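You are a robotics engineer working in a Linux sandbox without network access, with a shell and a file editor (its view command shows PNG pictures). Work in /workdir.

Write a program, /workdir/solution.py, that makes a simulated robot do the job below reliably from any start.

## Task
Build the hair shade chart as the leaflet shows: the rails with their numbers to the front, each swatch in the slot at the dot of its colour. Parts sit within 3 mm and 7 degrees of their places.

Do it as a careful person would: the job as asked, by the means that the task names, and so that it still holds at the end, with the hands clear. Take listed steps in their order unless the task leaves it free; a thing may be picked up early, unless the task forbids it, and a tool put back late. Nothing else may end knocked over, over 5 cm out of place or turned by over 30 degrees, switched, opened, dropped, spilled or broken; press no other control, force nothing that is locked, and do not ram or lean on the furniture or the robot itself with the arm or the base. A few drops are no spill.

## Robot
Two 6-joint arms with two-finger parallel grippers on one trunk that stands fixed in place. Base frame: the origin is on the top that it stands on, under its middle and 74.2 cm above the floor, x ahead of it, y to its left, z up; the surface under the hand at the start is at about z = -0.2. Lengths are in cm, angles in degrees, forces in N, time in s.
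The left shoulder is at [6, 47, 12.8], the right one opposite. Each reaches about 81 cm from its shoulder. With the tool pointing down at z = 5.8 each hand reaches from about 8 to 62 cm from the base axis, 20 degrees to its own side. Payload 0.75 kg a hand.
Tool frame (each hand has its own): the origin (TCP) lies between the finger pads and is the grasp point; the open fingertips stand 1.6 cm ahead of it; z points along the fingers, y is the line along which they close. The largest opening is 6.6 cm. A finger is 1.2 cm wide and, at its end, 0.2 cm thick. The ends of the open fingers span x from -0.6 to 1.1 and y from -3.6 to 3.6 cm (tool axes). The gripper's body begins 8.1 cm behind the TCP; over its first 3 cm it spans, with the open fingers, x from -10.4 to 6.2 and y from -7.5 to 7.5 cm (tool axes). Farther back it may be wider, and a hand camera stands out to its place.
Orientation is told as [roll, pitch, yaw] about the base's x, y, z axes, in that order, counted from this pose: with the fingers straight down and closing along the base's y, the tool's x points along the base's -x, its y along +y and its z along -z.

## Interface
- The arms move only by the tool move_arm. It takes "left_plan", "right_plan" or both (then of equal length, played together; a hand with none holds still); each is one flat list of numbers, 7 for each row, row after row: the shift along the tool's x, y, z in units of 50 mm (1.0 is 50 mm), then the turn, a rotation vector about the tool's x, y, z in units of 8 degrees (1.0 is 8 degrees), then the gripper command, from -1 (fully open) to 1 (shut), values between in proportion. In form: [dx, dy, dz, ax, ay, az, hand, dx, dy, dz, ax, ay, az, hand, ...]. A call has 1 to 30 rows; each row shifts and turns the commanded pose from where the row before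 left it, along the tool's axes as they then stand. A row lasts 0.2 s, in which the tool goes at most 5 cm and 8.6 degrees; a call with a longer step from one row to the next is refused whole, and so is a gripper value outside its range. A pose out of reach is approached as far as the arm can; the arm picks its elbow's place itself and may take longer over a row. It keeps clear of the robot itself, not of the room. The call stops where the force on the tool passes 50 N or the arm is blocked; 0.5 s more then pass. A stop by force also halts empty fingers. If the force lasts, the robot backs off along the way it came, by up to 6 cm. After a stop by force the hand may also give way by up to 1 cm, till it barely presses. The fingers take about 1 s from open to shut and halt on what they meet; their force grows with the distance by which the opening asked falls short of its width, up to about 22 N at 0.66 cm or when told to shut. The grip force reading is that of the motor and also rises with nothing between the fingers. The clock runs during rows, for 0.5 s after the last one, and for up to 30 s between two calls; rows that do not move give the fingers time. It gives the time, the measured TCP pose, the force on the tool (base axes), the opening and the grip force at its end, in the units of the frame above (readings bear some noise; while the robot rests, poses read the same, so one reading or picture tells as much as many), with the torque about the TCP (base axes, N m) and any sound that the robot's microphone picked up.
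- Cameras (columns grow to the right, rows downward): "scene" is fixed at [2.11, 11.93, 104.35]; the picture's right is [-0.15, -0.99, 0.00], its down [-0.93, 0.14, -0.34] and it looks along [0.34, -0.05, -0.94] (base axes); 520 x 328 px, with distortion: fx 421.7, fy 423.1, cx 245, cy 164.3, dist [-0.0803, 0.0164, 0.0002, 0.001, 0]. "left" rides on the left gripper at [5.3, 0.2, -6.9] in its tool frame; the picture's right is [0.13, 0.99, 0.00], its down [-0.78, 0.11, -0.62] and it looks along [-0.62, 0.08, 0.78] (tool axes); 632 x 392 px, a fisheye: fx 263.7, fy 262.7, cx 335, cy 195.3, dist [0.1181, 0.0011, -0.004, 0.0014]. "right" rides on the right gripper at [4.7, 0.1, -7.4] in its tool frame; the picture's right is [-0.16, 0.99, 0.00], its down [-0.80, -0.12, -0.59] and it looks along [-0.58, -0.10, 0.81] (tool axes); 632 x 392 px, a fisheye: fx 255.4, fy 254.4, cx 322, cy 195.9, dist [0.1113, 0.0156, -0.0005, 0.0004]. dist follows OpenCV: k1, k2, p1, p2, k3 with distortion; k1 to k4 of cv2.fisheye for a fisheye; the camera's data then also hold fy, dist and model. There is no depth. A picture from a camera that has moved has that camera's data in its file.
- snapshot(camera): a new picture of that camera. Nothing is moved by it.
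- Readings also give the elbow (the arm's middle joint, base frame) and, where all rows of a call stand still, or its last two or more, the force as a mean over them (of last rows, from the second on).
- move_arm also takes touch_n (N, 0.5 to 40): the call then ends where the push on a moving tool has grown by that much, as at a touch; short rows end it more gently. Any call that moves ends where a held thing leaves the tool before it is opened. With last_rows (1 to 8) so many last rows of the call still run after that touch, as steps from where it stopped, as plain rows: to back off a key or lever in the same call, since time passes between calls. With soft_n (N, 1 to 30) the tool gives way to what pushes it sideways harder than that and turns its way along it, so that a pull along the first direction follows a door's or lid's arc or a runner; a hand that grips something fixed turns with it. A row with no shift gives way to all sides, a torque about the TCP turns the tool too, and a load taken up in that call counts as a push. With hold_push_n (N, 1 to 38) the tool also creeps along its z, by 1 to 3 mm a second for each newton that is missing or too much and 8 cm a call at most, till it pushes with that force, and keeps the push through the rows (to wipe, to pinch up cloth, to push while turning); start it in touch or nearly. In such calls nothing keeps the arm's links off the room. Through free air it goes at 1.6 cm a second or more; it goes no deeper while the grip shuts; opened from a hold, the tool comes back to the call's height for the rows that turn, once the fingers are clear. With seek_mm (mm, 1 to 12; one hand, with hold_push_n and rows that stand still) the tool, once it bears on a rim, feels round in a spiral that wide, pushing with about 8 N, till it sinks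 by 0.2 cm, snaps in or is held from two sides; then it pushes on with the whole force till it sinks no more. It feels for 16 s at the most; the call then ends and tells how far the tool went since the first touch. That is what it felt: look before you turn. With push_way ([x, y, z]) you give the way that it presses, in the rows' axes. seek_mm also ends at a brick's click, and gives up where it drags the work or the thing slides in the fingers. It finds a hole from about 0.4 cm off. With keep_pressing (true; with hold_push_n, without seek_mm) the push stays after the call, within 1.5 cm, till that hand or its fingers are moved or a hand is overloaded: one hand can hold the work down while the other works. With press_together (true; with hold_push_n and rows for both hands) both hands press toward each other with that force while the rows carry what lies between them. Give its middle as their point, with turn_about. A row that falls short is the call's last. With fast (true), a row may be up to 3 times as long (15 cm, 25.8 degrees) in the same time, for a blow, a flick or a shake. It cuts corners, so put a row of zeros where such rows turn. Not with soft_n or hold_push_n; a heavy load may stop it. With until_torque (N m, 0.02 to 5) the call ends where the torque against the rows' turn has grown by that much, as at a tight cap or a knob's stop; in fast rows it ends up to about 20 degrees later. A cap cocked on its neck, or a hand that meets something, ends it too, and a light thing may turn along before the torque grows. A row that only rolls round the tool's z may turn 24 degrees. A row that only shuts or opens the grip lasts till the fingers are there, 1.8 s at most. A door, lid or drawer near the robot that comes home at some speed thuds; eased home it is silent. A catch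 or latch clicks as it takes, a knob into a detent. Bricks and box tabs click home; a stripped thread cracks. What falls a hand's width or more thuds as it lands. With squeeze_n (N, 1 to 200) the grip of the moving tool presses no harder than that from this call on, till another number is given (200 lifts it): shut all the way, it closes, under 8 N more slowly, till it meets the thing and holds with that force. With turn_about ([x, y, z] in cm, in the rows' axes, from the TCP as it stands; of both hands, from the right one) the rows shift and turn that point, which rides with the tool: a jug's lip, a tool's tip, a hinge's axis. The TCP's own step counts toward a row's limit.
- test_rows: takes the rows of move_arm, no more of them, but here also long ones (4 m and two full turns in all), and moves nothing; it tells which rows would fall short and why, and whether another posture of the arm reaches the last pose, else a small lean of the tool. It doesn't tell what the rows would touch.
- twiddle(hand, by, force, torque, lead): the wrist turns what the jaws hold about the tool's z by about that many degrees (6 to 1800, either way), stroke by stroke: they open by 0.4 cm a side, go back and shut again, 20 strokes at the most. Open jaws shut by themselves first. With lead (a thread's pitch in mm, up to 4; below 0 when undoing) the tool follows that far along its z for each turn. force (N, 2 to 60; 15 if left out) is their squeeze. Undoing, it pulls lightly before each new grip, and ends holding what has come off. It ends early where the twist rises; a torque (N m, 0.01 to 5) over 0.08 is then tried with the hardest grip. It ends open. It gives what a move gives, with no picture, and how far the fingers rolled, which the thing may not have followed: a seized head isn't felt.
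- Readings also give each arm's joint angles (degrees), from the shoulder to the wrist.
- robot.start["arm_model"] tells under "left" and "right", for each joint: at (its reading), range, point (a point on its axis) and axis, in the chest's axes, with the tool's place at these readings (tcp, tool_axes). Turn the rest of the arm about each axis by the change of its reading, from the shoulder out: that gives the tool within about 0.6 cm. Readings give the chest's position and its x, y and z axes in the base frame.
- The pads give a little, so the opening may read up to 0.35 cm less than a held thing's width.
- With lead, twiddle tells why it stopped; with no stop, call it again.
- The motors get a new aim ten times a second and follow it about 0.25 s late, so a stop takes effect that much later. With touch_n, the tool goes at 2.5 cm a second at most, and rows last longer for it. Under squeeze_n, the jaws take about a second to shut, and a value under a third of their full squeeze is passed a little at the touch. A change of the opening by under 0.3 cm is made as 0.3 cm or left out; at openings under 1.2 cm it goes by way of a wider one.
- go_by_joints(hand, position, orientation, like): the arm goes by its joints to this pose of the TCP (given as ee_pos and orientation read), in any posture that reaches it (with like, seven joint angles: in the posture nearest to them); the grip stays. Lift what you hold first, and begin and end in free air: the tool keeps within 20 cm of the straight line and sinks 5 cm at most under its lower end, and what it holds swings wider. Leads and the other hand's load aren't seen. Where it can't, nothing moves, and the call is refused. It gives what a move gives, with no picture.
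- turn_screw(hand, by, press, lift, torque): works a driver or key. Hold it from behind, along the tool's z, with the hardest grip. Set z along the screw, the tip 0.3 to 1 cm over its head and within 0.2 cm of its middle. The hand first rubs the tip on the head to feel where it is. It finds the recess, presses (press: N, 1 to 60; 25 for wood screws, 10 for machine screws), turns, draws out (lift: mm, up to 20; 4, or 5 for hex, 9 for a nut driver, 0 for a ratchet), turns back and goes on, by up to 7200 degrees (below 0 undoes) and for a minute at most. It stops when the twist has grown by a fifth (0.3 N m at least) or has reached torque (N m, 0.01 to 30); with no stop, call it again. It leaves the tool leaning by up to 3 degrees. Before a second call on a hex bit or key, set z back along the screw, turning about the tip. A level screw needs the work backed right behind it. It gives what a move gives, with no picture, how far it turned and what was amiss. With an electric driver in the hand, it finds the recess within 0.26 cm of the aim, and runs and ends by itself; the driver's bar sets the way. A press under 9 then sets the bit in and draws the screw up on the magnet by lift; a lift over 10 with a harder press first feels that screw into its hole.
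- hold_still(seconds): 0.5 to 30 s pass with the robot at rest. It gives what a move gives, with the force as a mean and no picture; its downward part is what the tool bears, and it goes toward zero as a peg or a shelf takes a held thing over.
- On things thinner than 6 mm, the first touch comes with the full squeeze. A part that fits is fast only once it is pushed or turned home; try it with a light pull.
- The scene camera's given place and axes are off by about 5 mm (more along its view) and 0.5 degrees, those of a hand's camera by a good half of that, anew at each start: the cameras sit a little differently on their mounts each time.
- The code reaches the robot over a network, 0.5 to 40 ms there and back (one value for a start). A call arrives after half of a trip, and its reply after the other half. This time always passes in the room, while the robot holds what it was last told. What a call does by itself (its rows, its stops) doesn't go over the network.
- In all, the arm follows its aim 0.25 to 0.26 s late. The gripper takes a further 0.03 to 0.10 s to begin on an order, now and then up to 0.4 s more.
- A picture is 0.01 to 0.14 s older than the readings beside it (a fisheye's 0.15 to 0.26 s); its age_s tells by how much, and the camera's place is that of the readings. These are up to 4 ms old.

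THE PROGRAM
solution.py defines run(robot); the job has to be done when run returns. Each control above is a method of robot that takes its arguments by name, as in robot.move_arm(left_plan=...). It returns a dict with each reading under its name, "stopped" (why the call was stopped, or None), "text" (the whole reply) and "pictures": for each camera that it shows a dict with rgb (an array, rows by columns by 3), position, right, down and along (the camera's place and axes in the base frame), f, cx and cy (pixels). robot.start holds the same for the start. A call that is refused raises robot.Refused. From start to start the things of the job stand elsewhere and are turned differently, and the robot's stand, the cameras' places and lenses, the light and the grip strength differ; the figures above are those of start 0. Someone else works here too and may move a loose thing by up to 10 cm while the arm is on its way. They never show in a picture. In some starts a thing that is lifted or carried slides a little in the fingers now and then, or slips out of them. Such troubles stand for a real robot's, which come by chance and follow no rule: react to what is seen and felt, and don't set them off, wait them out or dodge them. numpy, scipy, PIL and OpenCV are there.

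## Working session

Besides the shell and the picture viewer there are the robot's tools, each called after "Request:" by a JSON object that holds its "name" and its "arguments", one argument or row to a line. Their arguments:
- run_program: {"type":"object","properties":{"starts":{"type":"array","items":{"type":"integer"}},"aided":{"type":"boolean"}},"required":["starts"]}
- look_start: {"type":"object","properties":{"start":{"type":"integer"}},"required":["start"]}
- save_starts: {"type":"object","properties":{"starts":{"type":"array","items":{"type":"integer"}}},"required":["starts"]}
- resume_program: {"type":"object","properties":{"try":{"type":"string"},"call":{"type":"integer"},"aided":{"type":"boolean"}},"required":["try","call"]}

Start 0 reads:
time_s: 0.0
left_ee_pos: [32.4, 14.01, 23.33]
left_orientation: [1.0, 0.9, -0.3]
left_wrist_force: [0.1, -0.3, 0.3]
left_ft_torque: [0.03, -0.02, 0.02]
left_finger_gap: 6.59
left_grasp_force: 0.0
left_joint angles: [51.4, 13.7, 0.0, 71.1, 0.0, 96.6, 51.0]
left_elbow: [13.99, 37.02, 40.59]
right_ee_pos: [30.46, -17.88, 23.51]
right_orientation: [-0.9, 0.7, 0.5]
right_wrist_force: [0.3, -0.4, 0.3]
right_ft_torque: [0.01, -0.03, 0.04]
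right_finger_gap: 6.59
right_grasp_force: 0.0
right_joint angles: [50.0, 4.8, 0.0, 82.8, 0.0, 93.6, 49.5]
right_elbow: [11.4, -40.5, 42.2]
chest position: [0.01, 0.01, 12.81]
chest axes: [[1.0, 0.0005, 0.0], [-0.0005, 1.0, 0.0], [0.0, 0.0, 1.0]]
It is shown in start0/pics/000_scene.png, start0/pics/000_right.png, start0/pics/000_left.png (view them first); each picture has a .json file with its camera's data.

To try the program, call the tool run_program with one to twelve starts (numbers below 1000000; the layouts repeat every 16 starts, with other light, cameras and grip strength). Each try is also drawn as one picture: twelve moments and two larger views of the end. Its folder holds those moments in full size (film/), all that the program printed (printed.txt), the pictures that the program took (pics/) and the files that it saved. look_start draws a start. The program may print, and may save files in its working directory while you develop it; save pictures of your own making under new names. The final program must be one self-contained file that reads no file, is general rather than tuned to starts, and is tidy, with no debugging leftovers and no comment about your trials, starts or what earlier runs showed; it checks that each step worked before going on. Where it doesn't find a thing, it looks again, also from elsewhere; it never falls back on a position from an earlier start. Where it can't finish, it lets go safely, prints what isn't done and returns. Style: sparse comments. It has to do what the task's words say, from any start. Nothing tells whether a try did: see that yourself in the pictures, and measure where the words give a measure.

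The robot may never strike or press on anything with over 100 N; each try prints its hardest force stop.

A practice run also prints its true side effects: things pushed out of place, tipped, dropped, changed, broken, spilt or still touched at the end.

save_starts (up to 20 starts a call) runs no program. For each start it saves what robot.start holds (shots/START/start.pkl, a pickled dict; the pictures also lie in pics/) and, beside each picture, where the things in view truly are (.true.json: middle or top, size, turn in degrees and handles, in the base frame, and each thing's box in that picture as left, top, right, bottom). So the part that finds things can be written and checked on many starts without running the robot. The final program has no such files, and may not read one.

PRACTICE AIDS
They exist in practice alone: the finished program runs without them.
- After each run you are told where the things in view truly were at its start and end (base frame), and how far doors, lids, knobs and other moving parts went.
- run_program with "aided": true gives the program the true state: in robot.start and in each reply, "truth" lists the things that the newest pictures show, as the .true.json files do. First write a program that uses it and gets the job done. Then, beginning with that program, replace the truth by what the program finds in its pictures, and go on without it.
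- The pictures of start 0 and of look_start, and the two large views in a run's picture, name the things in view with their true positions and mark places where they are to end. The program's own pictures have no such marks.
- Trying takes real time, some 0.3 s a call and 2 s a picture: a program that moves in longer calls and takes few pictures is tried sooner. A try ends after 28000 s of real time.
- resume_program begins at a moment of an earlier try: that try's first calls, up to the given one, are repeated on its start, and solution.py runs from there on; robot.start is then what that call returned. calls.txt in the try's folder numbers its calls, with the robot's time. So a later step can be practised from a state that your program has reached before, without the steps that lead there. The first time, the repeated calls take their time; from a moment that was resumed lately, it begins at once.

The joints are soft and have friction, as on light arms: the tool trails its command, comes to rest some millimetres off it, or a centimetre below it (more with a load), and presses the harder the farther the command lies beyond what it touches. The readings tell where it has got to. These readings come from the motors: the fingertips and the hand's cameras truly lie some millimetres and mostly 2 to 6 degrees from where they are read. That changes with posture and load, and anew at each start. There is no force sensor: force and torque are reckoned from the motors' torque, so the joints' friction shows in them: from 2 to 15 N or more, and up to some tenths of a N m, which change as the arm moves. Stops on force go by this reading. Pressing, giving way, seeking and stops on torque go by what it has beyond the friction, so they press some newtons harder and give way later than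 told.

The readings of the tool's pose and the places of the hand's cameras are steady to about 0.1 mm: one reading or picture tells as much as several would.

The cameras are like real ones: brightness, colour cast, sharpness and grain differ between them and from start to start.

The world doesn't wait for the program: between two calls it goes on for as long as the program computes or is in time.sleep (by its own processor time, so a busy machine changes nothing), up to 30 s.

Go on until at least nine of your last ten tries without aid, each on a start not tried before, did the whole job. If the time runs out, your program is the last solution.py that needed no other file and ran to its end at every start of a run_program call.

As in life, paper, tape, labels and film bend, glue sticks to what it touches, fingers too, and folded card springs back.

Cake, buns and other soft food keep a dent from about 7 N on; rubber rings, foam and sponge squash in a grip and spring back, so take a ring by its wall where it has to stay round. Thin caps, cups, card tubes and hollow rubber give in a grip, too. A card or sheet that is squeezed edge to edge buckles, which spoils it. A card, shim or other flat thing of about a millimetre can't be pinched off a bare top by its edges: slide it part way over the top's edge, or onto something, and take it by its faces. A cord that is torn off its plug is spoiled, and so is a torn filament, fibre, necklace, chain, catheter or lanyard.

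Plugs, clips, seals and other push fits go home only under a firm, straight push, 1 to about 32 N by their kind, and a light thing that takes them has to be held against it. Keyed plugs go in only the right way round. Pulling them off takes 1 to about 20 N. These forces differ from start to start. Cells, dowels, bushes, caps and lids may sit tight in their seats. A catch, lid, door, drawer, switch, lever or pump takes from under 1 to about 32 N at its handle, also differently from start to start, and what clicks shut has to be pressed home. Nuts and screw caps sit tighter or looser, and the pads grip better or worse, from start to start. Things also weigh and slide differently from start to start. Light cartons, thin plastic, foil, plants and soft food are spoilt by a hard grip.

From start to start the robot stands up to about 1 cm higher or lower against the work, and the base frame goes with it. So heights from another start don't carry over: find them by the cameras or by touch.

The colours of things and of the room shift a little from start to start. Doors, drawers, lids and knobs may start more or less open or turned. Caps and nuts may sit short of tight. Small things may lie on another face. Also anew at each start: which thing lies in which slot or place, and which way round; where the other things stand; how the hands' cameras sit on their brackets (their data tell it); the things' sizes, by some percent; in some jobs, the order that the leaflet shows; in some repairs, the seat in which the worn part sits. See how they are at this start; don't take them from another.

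```bash
cd /workdir && ls -laR . | head -50 && cat start0/pics/*.json
```

```text
.:
total 16
drwxr-xr-x  4 agent agent 4096 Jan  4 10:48 .
drwxr-xr-x 22 root  root  4096 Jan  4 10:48 ..
drwxr-xr-x  2 agent agent 4096 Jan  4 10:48 pics
drwxr-xr-x  3 agent agent 4096 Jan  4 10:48 start0

./pics:
total 8
drwxr-xr-x 2 agent agent 4096 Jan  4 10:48 .
drwxr-xr-x 4 agent agent 4096 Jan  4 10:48 ..

./start0:
total 12
drwxr-xr-x 3 agent agent 4096 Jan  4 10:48 .
drwxr-xr-x 4 agent agent 4096 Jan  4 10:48 ..
drwxr-xr-x 2 agent agent 4096 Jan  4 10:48 pics

./start0/pics:
total 928
drwxr-xr-x 2 agent agent   4096 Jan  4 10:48 .
drwxr-xr-x 3 agent agent   4096 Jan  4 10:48 ..
-rw-r--r-- 1 agent agent    270 Jan  1  1970 000_left.json
-rw-r--r-- 1 agent agent 338298 Jan  1  1970 000_left.png
-rw-r--r-- 1 agent agent    273 Jan  1  1970 000_right.json
-rw-r--r-- 1 agent agent 331126 Jan  1  1970 000_right.png
-rw-r--r-- 1 agent agent    272 Jan  1  1970 000_scene.json
-rw-r--r-- 1 agent agent 255903 Jan  1  1970 000_scene.png
{"position": [27.16, 14.23, 30.38], "right": [-0.1264, 0.9919, 0.0158], "down": [0.7872, 0.0906, 0.6099], "along": [0.6035, 0.0895, -0.7923], "f": 263.7, "cx": 335.0, "cy": 195.3, "fy": 262.7, "dist": [0.1181, 0.0011, -0.004, 0.0014], "model": "fisheye", "age_s": 0.215}{"position": [25.9, -17.64, 30.83], "right": [0.1468, 0.9889, -0.0216], "down": [0.8044, -0.1066, 0.5844], "along": [0.5756, -0.1032, -0.8112], "f": 255.4, "cx": 322.0, "cy": 195.9, "fy": 254.4, "dist": [0.1113, 0.0156, -0.0005, 0.0004], "model": "fisheye", "age_s": 0.223}{"position": [2.11, 11.93, 104.35], "right": [-0.152, -0.9884, 0.0], "down": [-0.9283, 0.1428, -0.3433], "along": [0.3393, -0.0522, -0.9392], "f": 421.7, "cx": 245.0, "cy": 164.3, "fy": 423.1, "dist": [-0.0803, 0.0164, 0.0002,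 0.001, 0], "model": "radial", "age_s": 0.083}
```

View /workdir/start0/pics/000_scene.png

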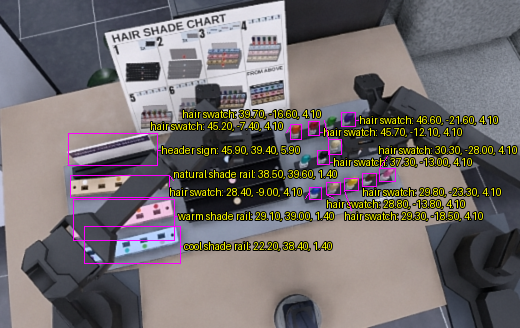

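View /workdir/start0/pics/000_right.png

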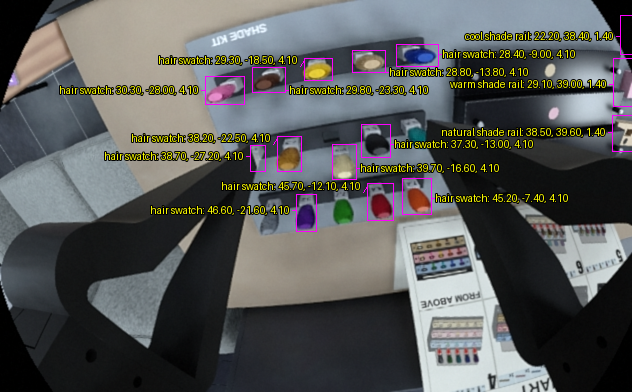

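View /workdir/start0/pics/000_left.png

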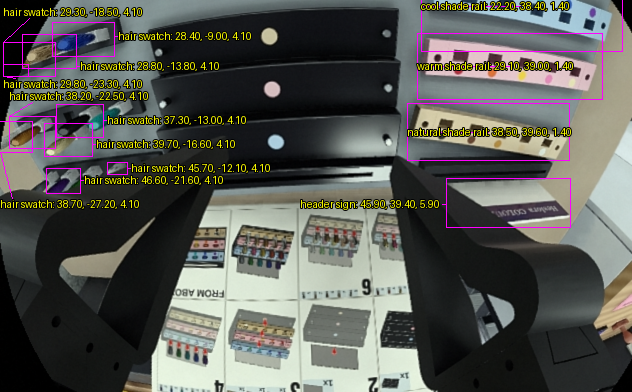

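Request:
{"name": "save_starts", "arguments": {
  "starts": [0,1,2,3,4,5,6,7,8,9,10,11,12,13,14,15]
}}

```text
shots/0: start.pkl, pics/000_scene.true.json, pics/000_right.true.json, pics/000_left.true.json
shots/1: start.pkl, pics/000_scene.true.json, pics/000_right.true.json, pics/000_left.true.json
shots/2: start.pkl, pics/000_scene.true.json, pics/000_right.true.json, pics/000_left.true.json
shots/3: start.pkl, pics/000_scene.true.json, pics/000_right.true.json, pics/000_left.true.json
shots/4: start.pkl, pics/000_scene.true.json, pics/000_right.true.json, pics/000_left.true.json
shots/5: start.pkl, pics/000_scene.true.json, pics/000_right.true.json, pics/000_left.true.json
shots/6: start.pkl, pics/000_scene.true.json, pics/000_right.true.json, pics/000_left.true.json
shots/7: start.pkl, pics/000_scene.true.json, pics/000_right.true.json, pics/000_left.true.json
shots/8: start.pkl, pics/000_scene.true.json, pics/000_right.true.json, pics/000_left.true.json
shots/9: start.pkl, pics/000_scene.true.json, pics/000_right.true.json, pics/000_left.true.json
shots/10: start.pkl, pics/000_scene.true.json, pics/000_right.true.json, pics/000_left.true.json
shots/11: start.pkl, pics/000_scene.true.json, pics/000_right.true.json, pics/000_left.true.json
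shots/12: start.pkl, pics/000_scene.true.json, pics/000_right.true.json, pics/000_left.true.json
shots/13: start.pkl, pics/000_scene.true.json, pics/000_right.true.json, pics/000_left.true.json
shots/14: start.pkl, pics/000_scene.true.json, pics/000_right.true.json, pics/000_left.true.json
shots/15: start.pkl, pics/000_scene.true.json, pics/000_right.true.json, pics/000_left.true.json
```

Request:
{"name": "look_start", "arguments": {
  "start": 1
}}

```text
time_s: 0.0
left_ee_pos: [34.59, 6.56, 22.62]
left_orientation: [1.2, 0.8, -0.4]
left_wrist_force: [0.9, -0.8, 0.6]
left_ft_torque: [0.03, 0.04, 0.0]
left_finger_gap: 6.6
left_grasp_force: 0.1
left_joint angles: [54.7, 32.1, 0.0, 43.4, 0.0, 106.0, 54.2]
left_elbow: [18.1, 29.89, 35.1]
right_ee_pos: [35.45, -21.99, 22.84]
right_orientation: [-0.9, 0.9, 0.3]
right_wrist_force: [0.3, 0.0, 0.7]
right_ft_torque: [-0.04, -0.02, -0.04]
right_finger_gap: 6.6
right_grasp_force: 0.1
right_joint angles: [40.4, 6.1, 0.0, 82.4, -0.1, 92.9, 40.1]
right_elbow: [12.9, -41.1, 42.0]
chest position: [0.0, -0.02, 12.79]
chest axes: [[1.0, -0.0003, 0.0], [0.0003, 1.0, 0.0], [0.0, 0.0, 1.0]]
pictures: runs/002_start1/pics/000_scene.png, runs/002_start1/pics/000_right.png, runs/002_start1/pics/000_left.png
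```

```bash
cd /workdir && ls -R shots/0; cat shots/0/pics/000_scene.true.json; echo; python3 -c "
import pickle
d=pickle.load(open('shots/0/start.pkl','rb'))
for k,v in d.items():
    if k!='pictures': print(k, v)
for k,v in d['pictures'].items(): print(k, {a:(b if a!='rgb' else b.shape) for a,b in v.items()})
"; nproc; free -g; python3 -c "import cv2, scipy, numpy; print(cv2.__version__, scipy.__version__, numpy.__version__)"; pip list 2>/dev/null
```

```text
shots/0:
pics
start.pkl

shots/0/pics:
000_left.json
000_left.png
000_left.true.json
000_right.json
000_right.png
000_right.true.json
000_scene.json
000_scene.png
000_scene.true.json
{"time_s": 0.0, "things": [{"name": "header sign", "centre": [45.9, 39.4, 5.9], "size": [19.9, 0.5, 10.7], "yaw": 96.0, "tilt": 0, "foot_top_z": [0.5, 11.3], "box": [68, 133, 157, 165]}, {"name": "natural shade rail", "centre": [38.5, 39.6, 1.4], "size": [25.2, 3.8, 1.8], "yaw": 88.0, "tilt": 0, "foot_top_z": [0.5, 2.3], "box": [70, 175, 169, 197]}, {"name": "hair swatch", "centre": [37.3, -13.0, 4.1], "size": [2.5, 1.3, 7.1], "yaw": 96.0, "tilt": 0, "foot_top_z": [0.5, 7.6], "box": [317, 150, 329, 164]}, {"name": "hair swatch", "centre": [29.8, -23.3, 4.1], "size": [2.5, 1.3, 7.1], "yaw": -84.0, "tilt": 0, "foot_top_z": [0.5, 7.6], "box": [362, 173, 376, 186]}, {"name": "hair swatch", "centre": [38.2, -22.5, 4.1], "size": [2.5, 1.3, 7.1], "yaw": 90.0, "tilt": 0, "foot_top_z": [0.5, 7.6]}, {"name": "hair swatch", "centre": [28.8, -13.8, 4.1], "size": [2.5, 1.3, 7.1], "yaw": -84.0, "tilt": 0, "foot_top_z": [0.5, 7.6], "box": [326, 182, 340, 194]}, {"name": "hair swatch", "centre": [38.7, -27.2, 4.1], "size": [2.5, 1.3, 7.1], "yaw": -84.0, "tilt": 0, "foot_top_z": [0.5, 7.6]}, {"name": "warm shade rail", "centre": [29.1, 39.0, 1.4], "size":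 [25.2, 3.8, 1.8], "yaw": 96.0, "tilt": 0, "foot_top_z": [0.5, 2.3], "box": [73, 199, 174, 240]}, {"name": "hair swatch", "centre": [45.7, -12.1, 4.1], "size": [2.5, 1.3, 7.1], "yaw": 96.0, "tilt": 0, "foot_top_z": [0.5, 7.6], "box": [308, 121, 319, 135]}, {"name": "hair swatch", "centre": [45.2, -7.4, 4.1], "size": [2.5, 1.3, 7.1], "yaw": 96.0, "tilt": 0, "foot_top_z": [0.5, 7.6], "box": [290, 124, 301, 139]}, {"name": "hair swatch", "centre": [29.3, -18.5, 4.1], "size": [2.5, 1.3, 7.1], "yaw": -84.0, "tilt": 0, "foot_top_z": [0.5, 7.6], "box": [344, 178, 358, 190]}, {"name": "hair swatch", "centre": [30.3, -28.0, 4.1], "size": [2.5, 1.3, 7.1], "yaw": -84.0, "tilt": 0, "foot_top_z": [0.5, 7.6], "box": [379, 168, 395, 181]}, {"name": "hair swatch", "centre": [39.7, -16.6, 4.1], "size": [2.5, 1.3, 7.1], "yaw": 94.0, "tilt": 0, "foot_top_z": [0.5, 7.6], "box": [328, 139, 341, 154]}, {"name": "cool shade rail", "centre": [22.2, 38.4, 1.4], "size": [25.2, 3.8, 1.8], "yaw": -84.0, "tilt": 0, "foot_top_z": [0.5, 2.3], "box": [84, 226, 180, 263]}, {"name": "hair swatch", "centre": [46.6, -21.6, 4.1], "size": [2.5, 1.3, 7.1], "yaw": 96.0, "tilt": 0, "foot_top_z": [0.5, 7.6], "box": [341, 112, 355, 126]}, {"name": "hair swatch", "centre": [28.4, -9.0, 4.1], "size": [2.5, 1.3, 7.1], "yaw": -84.0, "tilt": 0, "foot_top_z": [0.5, 7.6], "box": [309, 187, 321, 199]}]}
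stopped None
text time_s: 0.0
left_ee_pos: [32.4, 14.01, 23.33]
left_orientation: [1.0, 0.9, -0.3]
left_wrist_force: [0.1, -0.3, 0.3]
left_ft_torque: [0.03, -0.02, 0.02]
left_finger_gap: 6.59
left_grasp_force: 0.0
left_joint angles: [51.4, 13.7, 0.0, 71.1, 0.0, 96.6, 51.0]
left_elbow: [13.99, 37.02, 40.59]
right_ee_pos: [30.46, -17.88, 23.51]
right_orientation: [-0.9, 0.7, 0.5]
right_wrist_force: [0.3, -0.4, 0.3]
right_ft_torque: [0.01, -0.03, 0.04]
right_finger_gap: 6.59
right_grasp_force: 0.0
right_joint angles: [50.0, 4.8, 0.0, 82.8, 0.0, 93.6, 49.5]
right_elbow: [11.4, -40.5, 42.2]
chest position: [0.01, 0.01, 12.81]
chest axes: [[1.0, 0.0005, 0.0], [-0.0005, 1.0, 0.0], [0.0, 0.0, 1.0]]
time_s 0.0
left_ee_pos [32.4, 14.01, 23.33]
left_orientation [1.0, 0.9, -0.3]
left_wrist_force [0.1, -0.3, 0.3]
left_ft_torque [0.03, -0.02, 0.02]
left_finger_gap 6.59
left_grasp_force 0.0
left_joint angles [51.4, 13.7, 0.0, 71.1, 0.0, 96.6, 51.0]
left_elbow [13.99, 37.02, 40.59]
right_ee_pos [30.46, -17.88, 23.51]
right_orientation [-0.9, 0.7, 0.5]
right_wrist_force [0.3, -0.4, 0.3]
right_ft_torque [0.01, -0.03, 0.04]
right_finger_gap 6.59
right_grasp_force 0.0
right_joint angles [50.0, 4.8, 0.0, 82.8, 0.0, 93.6, 49.5]
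right_elbow [11.4, -40.5, 42.2]
chest position [0.01, 0.01, 12.81]
chest axes [[1.0, 0.0005, 0.0], [-0.0005, 1.0, 0.0], [0.0, 0.0, 1.0]]
arm_model {'left': {'at': [51.37, 13.65, 0.0, 71.08, 0.05, 96.65, 51.03], 'range': [[-175.0, 175.0], [-104.0, 70.0], [0.0, 0.0], [2.0, 178.0], [-175.0, 175.0], [-105.0, 126.0], [-175.0, 175.0]], 'point': [[6.0, 47.0, -4.8], [6.0, 47.0, 0.0], [6.0, 47.0, 0.0], [14.03, 36.95, 27.75], [26.46, 21.39, 29.59], [32.68, 13.61, 30.51], [32.52, 13.8, 20.03]], 'axis': [[0.0, 0.0, -1.0], [0.7812, 0.6243, 0.0], [0.0, 0.0, 0.0], [0.7812, 0.6243, 0.0], [-0.6216, 0.7779, -0.0918], [0.7813, 0.6242, -0.0008], [0.0156, -0.0183, 0.9997]], 'slides': [False, False, False, False, False, False, False], 'tcp': [32.38, 13.98, 10.54], 'tool_axes': [[-0.9999, 0.0052, 0.0149], [0.0055, 0.9998, 0.0182], [-0.0148, 0.0183, -0.9997]]}, 'right': {'at': [49.96, 4.79, 0.0, 82.78, 0.03, 93.6, 49.49], 'range': [[-175.0, 175.0], [-104.0, 70.0], [0.0, 0.0], [2.0, 178.0], [-175.0, 175.0], [-105.0, 126.0], [-175.0, 175.0]], 'point': [[6.0, -47.0, -4.8], [6.0, -47.0, 0.0], [6.0, -47.0, 0.0], [11.43, -40.54, 29.4], [24.29, -25.24, 30.25], [30.71, -17.59, 30.67], [30.57, -17.75, 20.2]], 'axis': [[0.0, 0.0, 1.0], [-0.7656, 0.6433, 0.0], [0.0, 0.0, 0.0], [-0.7656, 0.6433, 0.0], [0.6427, 0.7649, 0.0423], [-0.7656, 0.6433, 0.0006], [-0.0136, -0.0152, -0.9998]], 'slides': [False, False, False, False, False, False, False], 'tcp': [30.45, -17.89, 10.7], 'tool_axes': [[-0.9999, -0.0074, 0.0129], [-0.0076, 0.9999, -0.0151], [-0.0128, -0.0152, -0.9998]]}}
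scene {'position': array([  2.11,  11.93, 104.35]), 'right': array([-0.152 , -0.9884,  0.    ]), 'down': array([-0.9283,  0.1428, -0.3433]), 'along': array([ 0.3393, -0.0522, -0.9392]), 'f': 421.7, 'cx': 245.0, 'cy': 164.3, 'fy': 423.1, 'dist': array([-0.0803,  0.0164,  0.0002,  0.001 ,  0.    ]), 'model': 'radial', 'age_s': 0.083, 'rgb': (328, 520, 3)}
right {'position': array([ 25.9 , -17.64,  30.83]), 'right': array([ 0.1468,  0.9889, -0.0216]), 'down': array([ 0.8044, -0.1066,  0.5844]), 'along': array([ 0.5756, -0.1032, -0.8112]), 'f': 255.4, 'cx': 322.0, 'cy': 195.9, 'fy': 254.4, 'dist': array([ 0.1113,  0.0156, -0.0005,  0.0004]), 'model': 'fisheye', 'age_s': 0.223, 'rgb': (392, 632, 3)}
left {'position': array([27.16, 14.23, 30.38]), 'right': array([-0.1264,  0.9919,  0.0158]), 'down': array([0.7872, 0.0906, 0.6099]), 'along': array([ 0.6035,  0.0895, -0.7923]), 'f': 263.7, 'cx': 335.0, 'cy': 195.3, 'fy': 262.7, 'dist': array([ 0.1181,  0.0011, -0.004 ,  0.0014]), 'model': 'fisheye', 'age_s': 0.215, 'rgb': (392, 632, 3)}
2
               total        used        free      shared  buff/cache   available
Mem:               3           0           3           0           0           3
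Swap:              0           0           0
4.12.0 1.16.1 2.3.5
```

View /workdir/runs/002_start1/pics/000_scene.png

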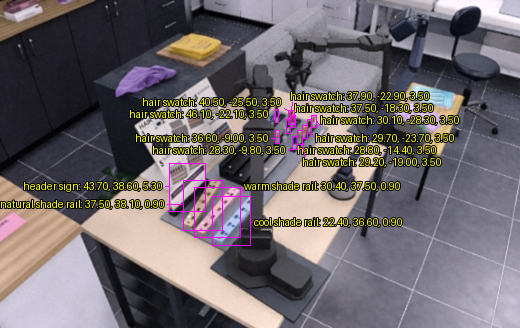

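```bash
cd /workdir && mkdir -p tmp && cat > tmp/mont.py <<'E'
import pickle, numpy as np, cv2, json
for cam in ['scene','left','right']:
  for half in range(2):
    ims=[]
    for s in range(8*half,8*half+8):
        d=pickle.load(open(f'shots/{s}/start.pkl','rb'))
        p=d['pictures'][cam]
        im=p['rgb'][:,:,::-1].copy()
        if cam=='scene': print(s, im.shape, p['position'], p['along'], p['f'], p['model'] if 'model' in p else None, d['left_ee_pos'], d['right_ee_pos'])
        else: print(s,cam,im.shape,p['f'],p.get('model'),p.get('dist'),np.round(p['position']-np.array(d[cam+'_ee_pos']),1),p['along'],p['right'])
        c=np.zeros((400,640,3),np.uint8); h,w=im.shape[:2]; sc=min(400/h,640/w); im=cv2.resize(im,None,fx=sc,fy=sc); c[:im.shape[0],:im.shape[1]]=im[:400,:640]
        cv2.putText(c,str(s),(5,25),0,1,(0,255,255),2)
        ims.append(c)
    cv2.imwrite(f'tmp/m_{cam}{half}.png',np.vstack([np.hstack(ims[i*2:i*2+2]) for i in range(4)]))
E
python3 tmp/mont.py
```

```text
0 (328, 520, 3) [  2.11  11.93 104.35] [ 0.3393 -0.0522 -0.9392] 421.7 radial [32.4, 14.01, 23.33] [30.46, -17.88, 23.51]
1 (328, 520, 3) [-47.05 116.66 115.49] [ 0.4636 -0.621  -0.632 ] 434.5 radial [34.59, 6.56, 22.62] [35.45, -21.99, 22.84]
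2 (328, 520, 3) [-41.29 113.74 117.65] [ 0.4379 -0.639  -0.6324] 405.2 radial [34.25, 8.35, 22.65] [29.04, -20.22, 28.58]
3 (328, 520, 3) [  6.77 -75.69  61.45] [ 0.305   0.7405 -0.5989] 395.3 radial [34.81, 5.44, 22.61] [28.21, -30.95, 34.01]
4 (328, 520, 3) [ -24.1  -118.69  117.17] [ 0.3427  0.7014 -0.625 ] 409.3 radial [35.01, 4.36, 22.89] [28.25, -21.33, 30.76]
5 (328, 520, 3) [-35.44 -45.26  47.98] [ 0.7788  0.4616 -0.4248] 413.4 radial [28.76, 0.86, 22.95] [30.03, -29.08, 30.24]
6 (328, 520, 3) [ -86.88 -202.68  152.62] [ 0.4402  0.7448 -0.5015] 421.7 radial [34.78, 5.68, 22.9] [34.6, -23.37, 23.07]
7 (328, 520, 3) [-34.63  51.41 109.96] [ 0.4871 -0.4077 -0.7723] 413.4 radial [28.59, 2.69, 22.7] [32.85, -25.87, 29.03]
8 (328, 520, 3) [-19.43 111.18 137.28] [ 0.2813 -0.6237 -0.7293] 417.5 radial [39.48, 46.84, 22.35] [40.56, -32.63, 22.92]
9 (328, 520, 3) [ -9.68  91.83 105.26] [ 0.2706 -0.654  -0.7065] 425.9 radial [39.6, 46.8, 28.83] [33.13, -37.45, 29.58]
10 (328, 520, 3) [-19.36  91.41  94.15] [ 0.3709 -0.6559 -0.6575] 413.4 radial [28.76, 1.03, 22.6] [37.57, -33.64, 22.82]
11 (328, 520, 3) [-15.76 -38.79  84.46] [ 0.536   0.3491 -0.7686] 324.8 radial [28.73, 0.93, 23.45] [29.02, -37.74, 33.77]
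12 (328, 520, 3) [  -7.09 -123.79  120.17] [ 0.2488  0.7228 -0.6448] 417.5 radial [28.74, 1.12, 22.88] [27.66, -22.15, 31.39]
13 (328, 520, 3) [ 22.66 -69.08  68.91] [ 0.1366  0.7528 -0.6439] 329.6 radial [34.47, 7.28, 22.52] [28.16, -21.53, 30.79]
14 (328, 520, 3) [-15.96  -1.98 131.83] [ 0.4073  0.0335 -0.9127] 397.3 radial [33.76, 10.36, 26.06] [35.85, -21.29, 23.08]
15 (328, 520, 3) [-25.    48.53 122.43] [ 0.4016 -0.3998 -0.824 ] 423.2 radial [28.79, 1.85, 25.43] [29.78, -39.34, 28.1]
0 left (392, 632, 3) 263.7 fisheye [ 0.1181  0.0011 -0.004   0.0014] [-5.2  0.2  7. ] [ 0.6035  0.0895 -0.7923] [-0.1264  0.9919  0.0158]
1 left (392, 632, 3) 254.4 fisheye [ 0.1071  0.0234 -0.0008  0.0016] [-5.3 -0.7  7.6] [ 0.5227  0.116  -0.8446] [-0.0053  0.9911  0.1327]
2 left (392, 632, 3) 288.5 fisheye [0.0795 0.0103 0.0011 0.0016] [-4.8 -0.5  7.4] [ 0.5921  0.0794 -0.802 ] [-0.0912  0.9953  0.0312]
3 left (392, 632, 3) 259.1 fisheye [0.0952 0.0137 0.0024 0.0014] [-4.4  0.4  7. ] [ 0.5709 -0.0064 -0.821 ] [-0.0857  0.994  -0.0675]
4 left (392, 632, 3) 252.9 fisheye [1.244e-01 5.600e-03 1.000e-04 1.700e-03] [-5.  -0.3  7.6] [ 0.5899  0.1032 -0.8008] [-0.1172  0.9923  0.0415]
5 left (392, 632, 3) 266.2 fisheye [ 0.0904  0.0069 -0.0002  0.002 ] [-4.7 -0.2  7.1] [ 0.621   0.097  -0.7779] [-0.1506  0.9886  0.003 ]
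6 left (392, 632, 3) 267.8 fisheye [ 0.0841  0.0045 -0.0002  0.0013] [-4.8 -0.7  7.6] [ 0.5697  0.0753 -0.8184] [-0.0296  0.997   0.0711]
7 left (392, 632, 3) 266.1 fisheye [ 0.1149  0.0182 -0.0007  0.0026] [-5.1 -0.5  7.5] [ 0.5593  0.0832 -0.8248] [-0.1056  0.994   0.0287]
8 left (392, 632, 3) 279.3 fisheye [1.073e-01 1.360e-02 1.000e-04 1.300e-03] [-5.3 -0.   7.6] [ 0.6256  0.0293 -0.7796] [-0.0097  0.9995  0.0299]
9 left (392, 632, 3) 256.4 fisheye [ 0.1061  0.0147 -0.0012  0.0018] [-4.2 -0.5  7.1] [ 0.5297  0.0562 -0.8463] [-0.096   0.9953  0.006 ]
10 left (392, 632, 3) 296.6 fisheye [ 0.0897  0.0052 -0.0005  0.0013] [-4.6  0.2  7.2] [ 0.5171  0.0358 -0.8551] [-0.0513  0.9986  0.0107]
11 left (392, 632, 3) 271.5 fisheye [ 0.0821  0.0134 -0.0002  0.0015] [-5.5 -0.8  7.5] [ 0.521   0.105  -0.8471] [-0.0219  0.9937  0.1098]
12 left (392, 632, 3) 263.6 fisheye [0.1306 0.0129 0.0037 0.0011] [-5.5 -0.5  7.5] [ 0.5659  0.0178 -0.8243] [-0.0565  0.9983 -0.0172]
13 left (392, 632, 3) 252.8 fisheye [0.0965 0.015  0.0022 0.0013] [-5.2  0.3  7.5] [ 0.5137  0.0054 -0.8579] [0.0118 0.9998 0.0135]
14 left (392, 632, 3) 251.1 fisheye [ 0.1283 -0.0034  0.0025  0.0012] [-4.3  0.3  7.1] [ 0.53    0.0329 -0.8474] [0.0327 0.9977 0.0593]
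15 left (392, 632, 3) 269.0 fisheye [0.0891 0.017  0.0051 0.0011] [-5.1  0.1  7. ] [ 0.5702  0.0617 -0.8192] [-0.0457  0.998   0.0435]
0 right (392, 632, 3) 255.4 fisheye [ 0.1113  0.0156 -0.0005  0.0004] [-4.6  0.2  7.3] [ 0.5756 -0.1032 -0.8112] [ 0.1468  0.9889 -0.0216]
1 right (392, 632, 3) 289.4 fisheye [0.1032 0.0102 0.002  0.0005] [-4.5  0.3  7.2] [ 0.5666 -0.1063 -0.8171] [ 0.0343  0.9938 -0.1055]
2 right (392, 632, 3) 276.9 fisheye [ 0.1211  0.017  -0.0002  0.0014] [-4.9  0.5  7.4] [ 0.6073 -0.0059 -0.7945] [0.0699 0.9965 0.0459]
3 right (392, 632, 3) 281.4 fisheye [0.0945 0.013  0.0015 0.0017] [-5.2  0.5  7.1] [ 0.5442 -0.0209 -0.8387] [0.0473 0.9989 0.0058]
4 right (392, 632, 3) 292.3 fisheye [ 0.0892  0.0056 -0.001   0.0011] [-4.8  0.9  7.5] [ 0.542  -0.0723 -0.8373] [ 0.1087  0.994  -0.0154]
5 right (392, 632, 3) 268.2 fisheye [0.1047 0.0255 0.0004 0.0018] [-4.9  0.7  7.4] [ 0.5995 -0.0689 -0.7974] [ 0.0594  0.9974 -0.0414]
6 right (392, 632, 3) 266.8 fisheye [0.088  0.0163 0.0035 0.0019] [-5.  0.  7.] [ 0.5776 -0.0695 -0.8134] [ 0.086  0.996 -0.024]
7 right (392, 632, 3) 271.5 fisheye [0.1037 0.0035 0.0009 0.0008] [-4.7  0.7  7.1] [ 0.5751 -0.0338 -0.8174] [ 0.0542  0.9985 -0.0032]
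8 right (392, 632, 3) 271.8 fisheye [0.115  0.0189 0.0024 0.0015] [-4.8  0.9  7.5] [ 0.5483 -0.083  -0.8322] [ 0.0247  0.9962 -0.0831]
9 right (392, 632, 3) 284.5 fisheye [0.0691 0.0116 0.0032 0.0011] [-4.7 -0.2  7.1] [ 0.5107 -0.0672 -0.8571] [ 0.1119  0.9937 -0.0113]
10 right (392, 632, 3) 260.0 fisheye [0.0908 0.0096 0.0012 0.0019] [-5.2  0.6  7.4] [ 0.5961 -0.1084 -0.7955] [ 0.0616  0.9941 -0.0894]
11 right (392, 632, 3) 292.0 fisheye [0.0726 0.0148 0.0029 0.0015] [-4.5  0.5  7.2] [ 0.4996 -0.0699 -0.8635] [ 0.0813  0.9961 -0.0335]
12 right (392, 632, 3) 255.1 fisheye [0.1128 0.0069 0.0007 0.0016] [-4.6  0.2  7. ] [ 0.5071 -0.0016 -0.8619] [0.106  0.9926 0.0606]
13 right (392, 632, 3) 289.4 fisheye [0.0883 0.0198 0.0012 0.0017] [-4.6  0.4  7. ] [ 0.5118 -0.079  -0.8555] [ 0.0183  0.9965 -0.081 ]
14 right (392, 632, 3) 263.7 fisheye [0.0785 0.0283 0.0003 0.0019] [-4.5  0.1  7. ] [ 0.5013 -0.1052 -0.8588] [ 0.1096  0.9923 -0.0576]
15 right (392, 632, 3) 250.9 fisheye [0.1182 0.01   0.0057 0.0015] [-4.6 -0.   6.9] [ 0.6139 -0.107  -0.7821] [ 0.1135  0.9924 -0.0467]
```

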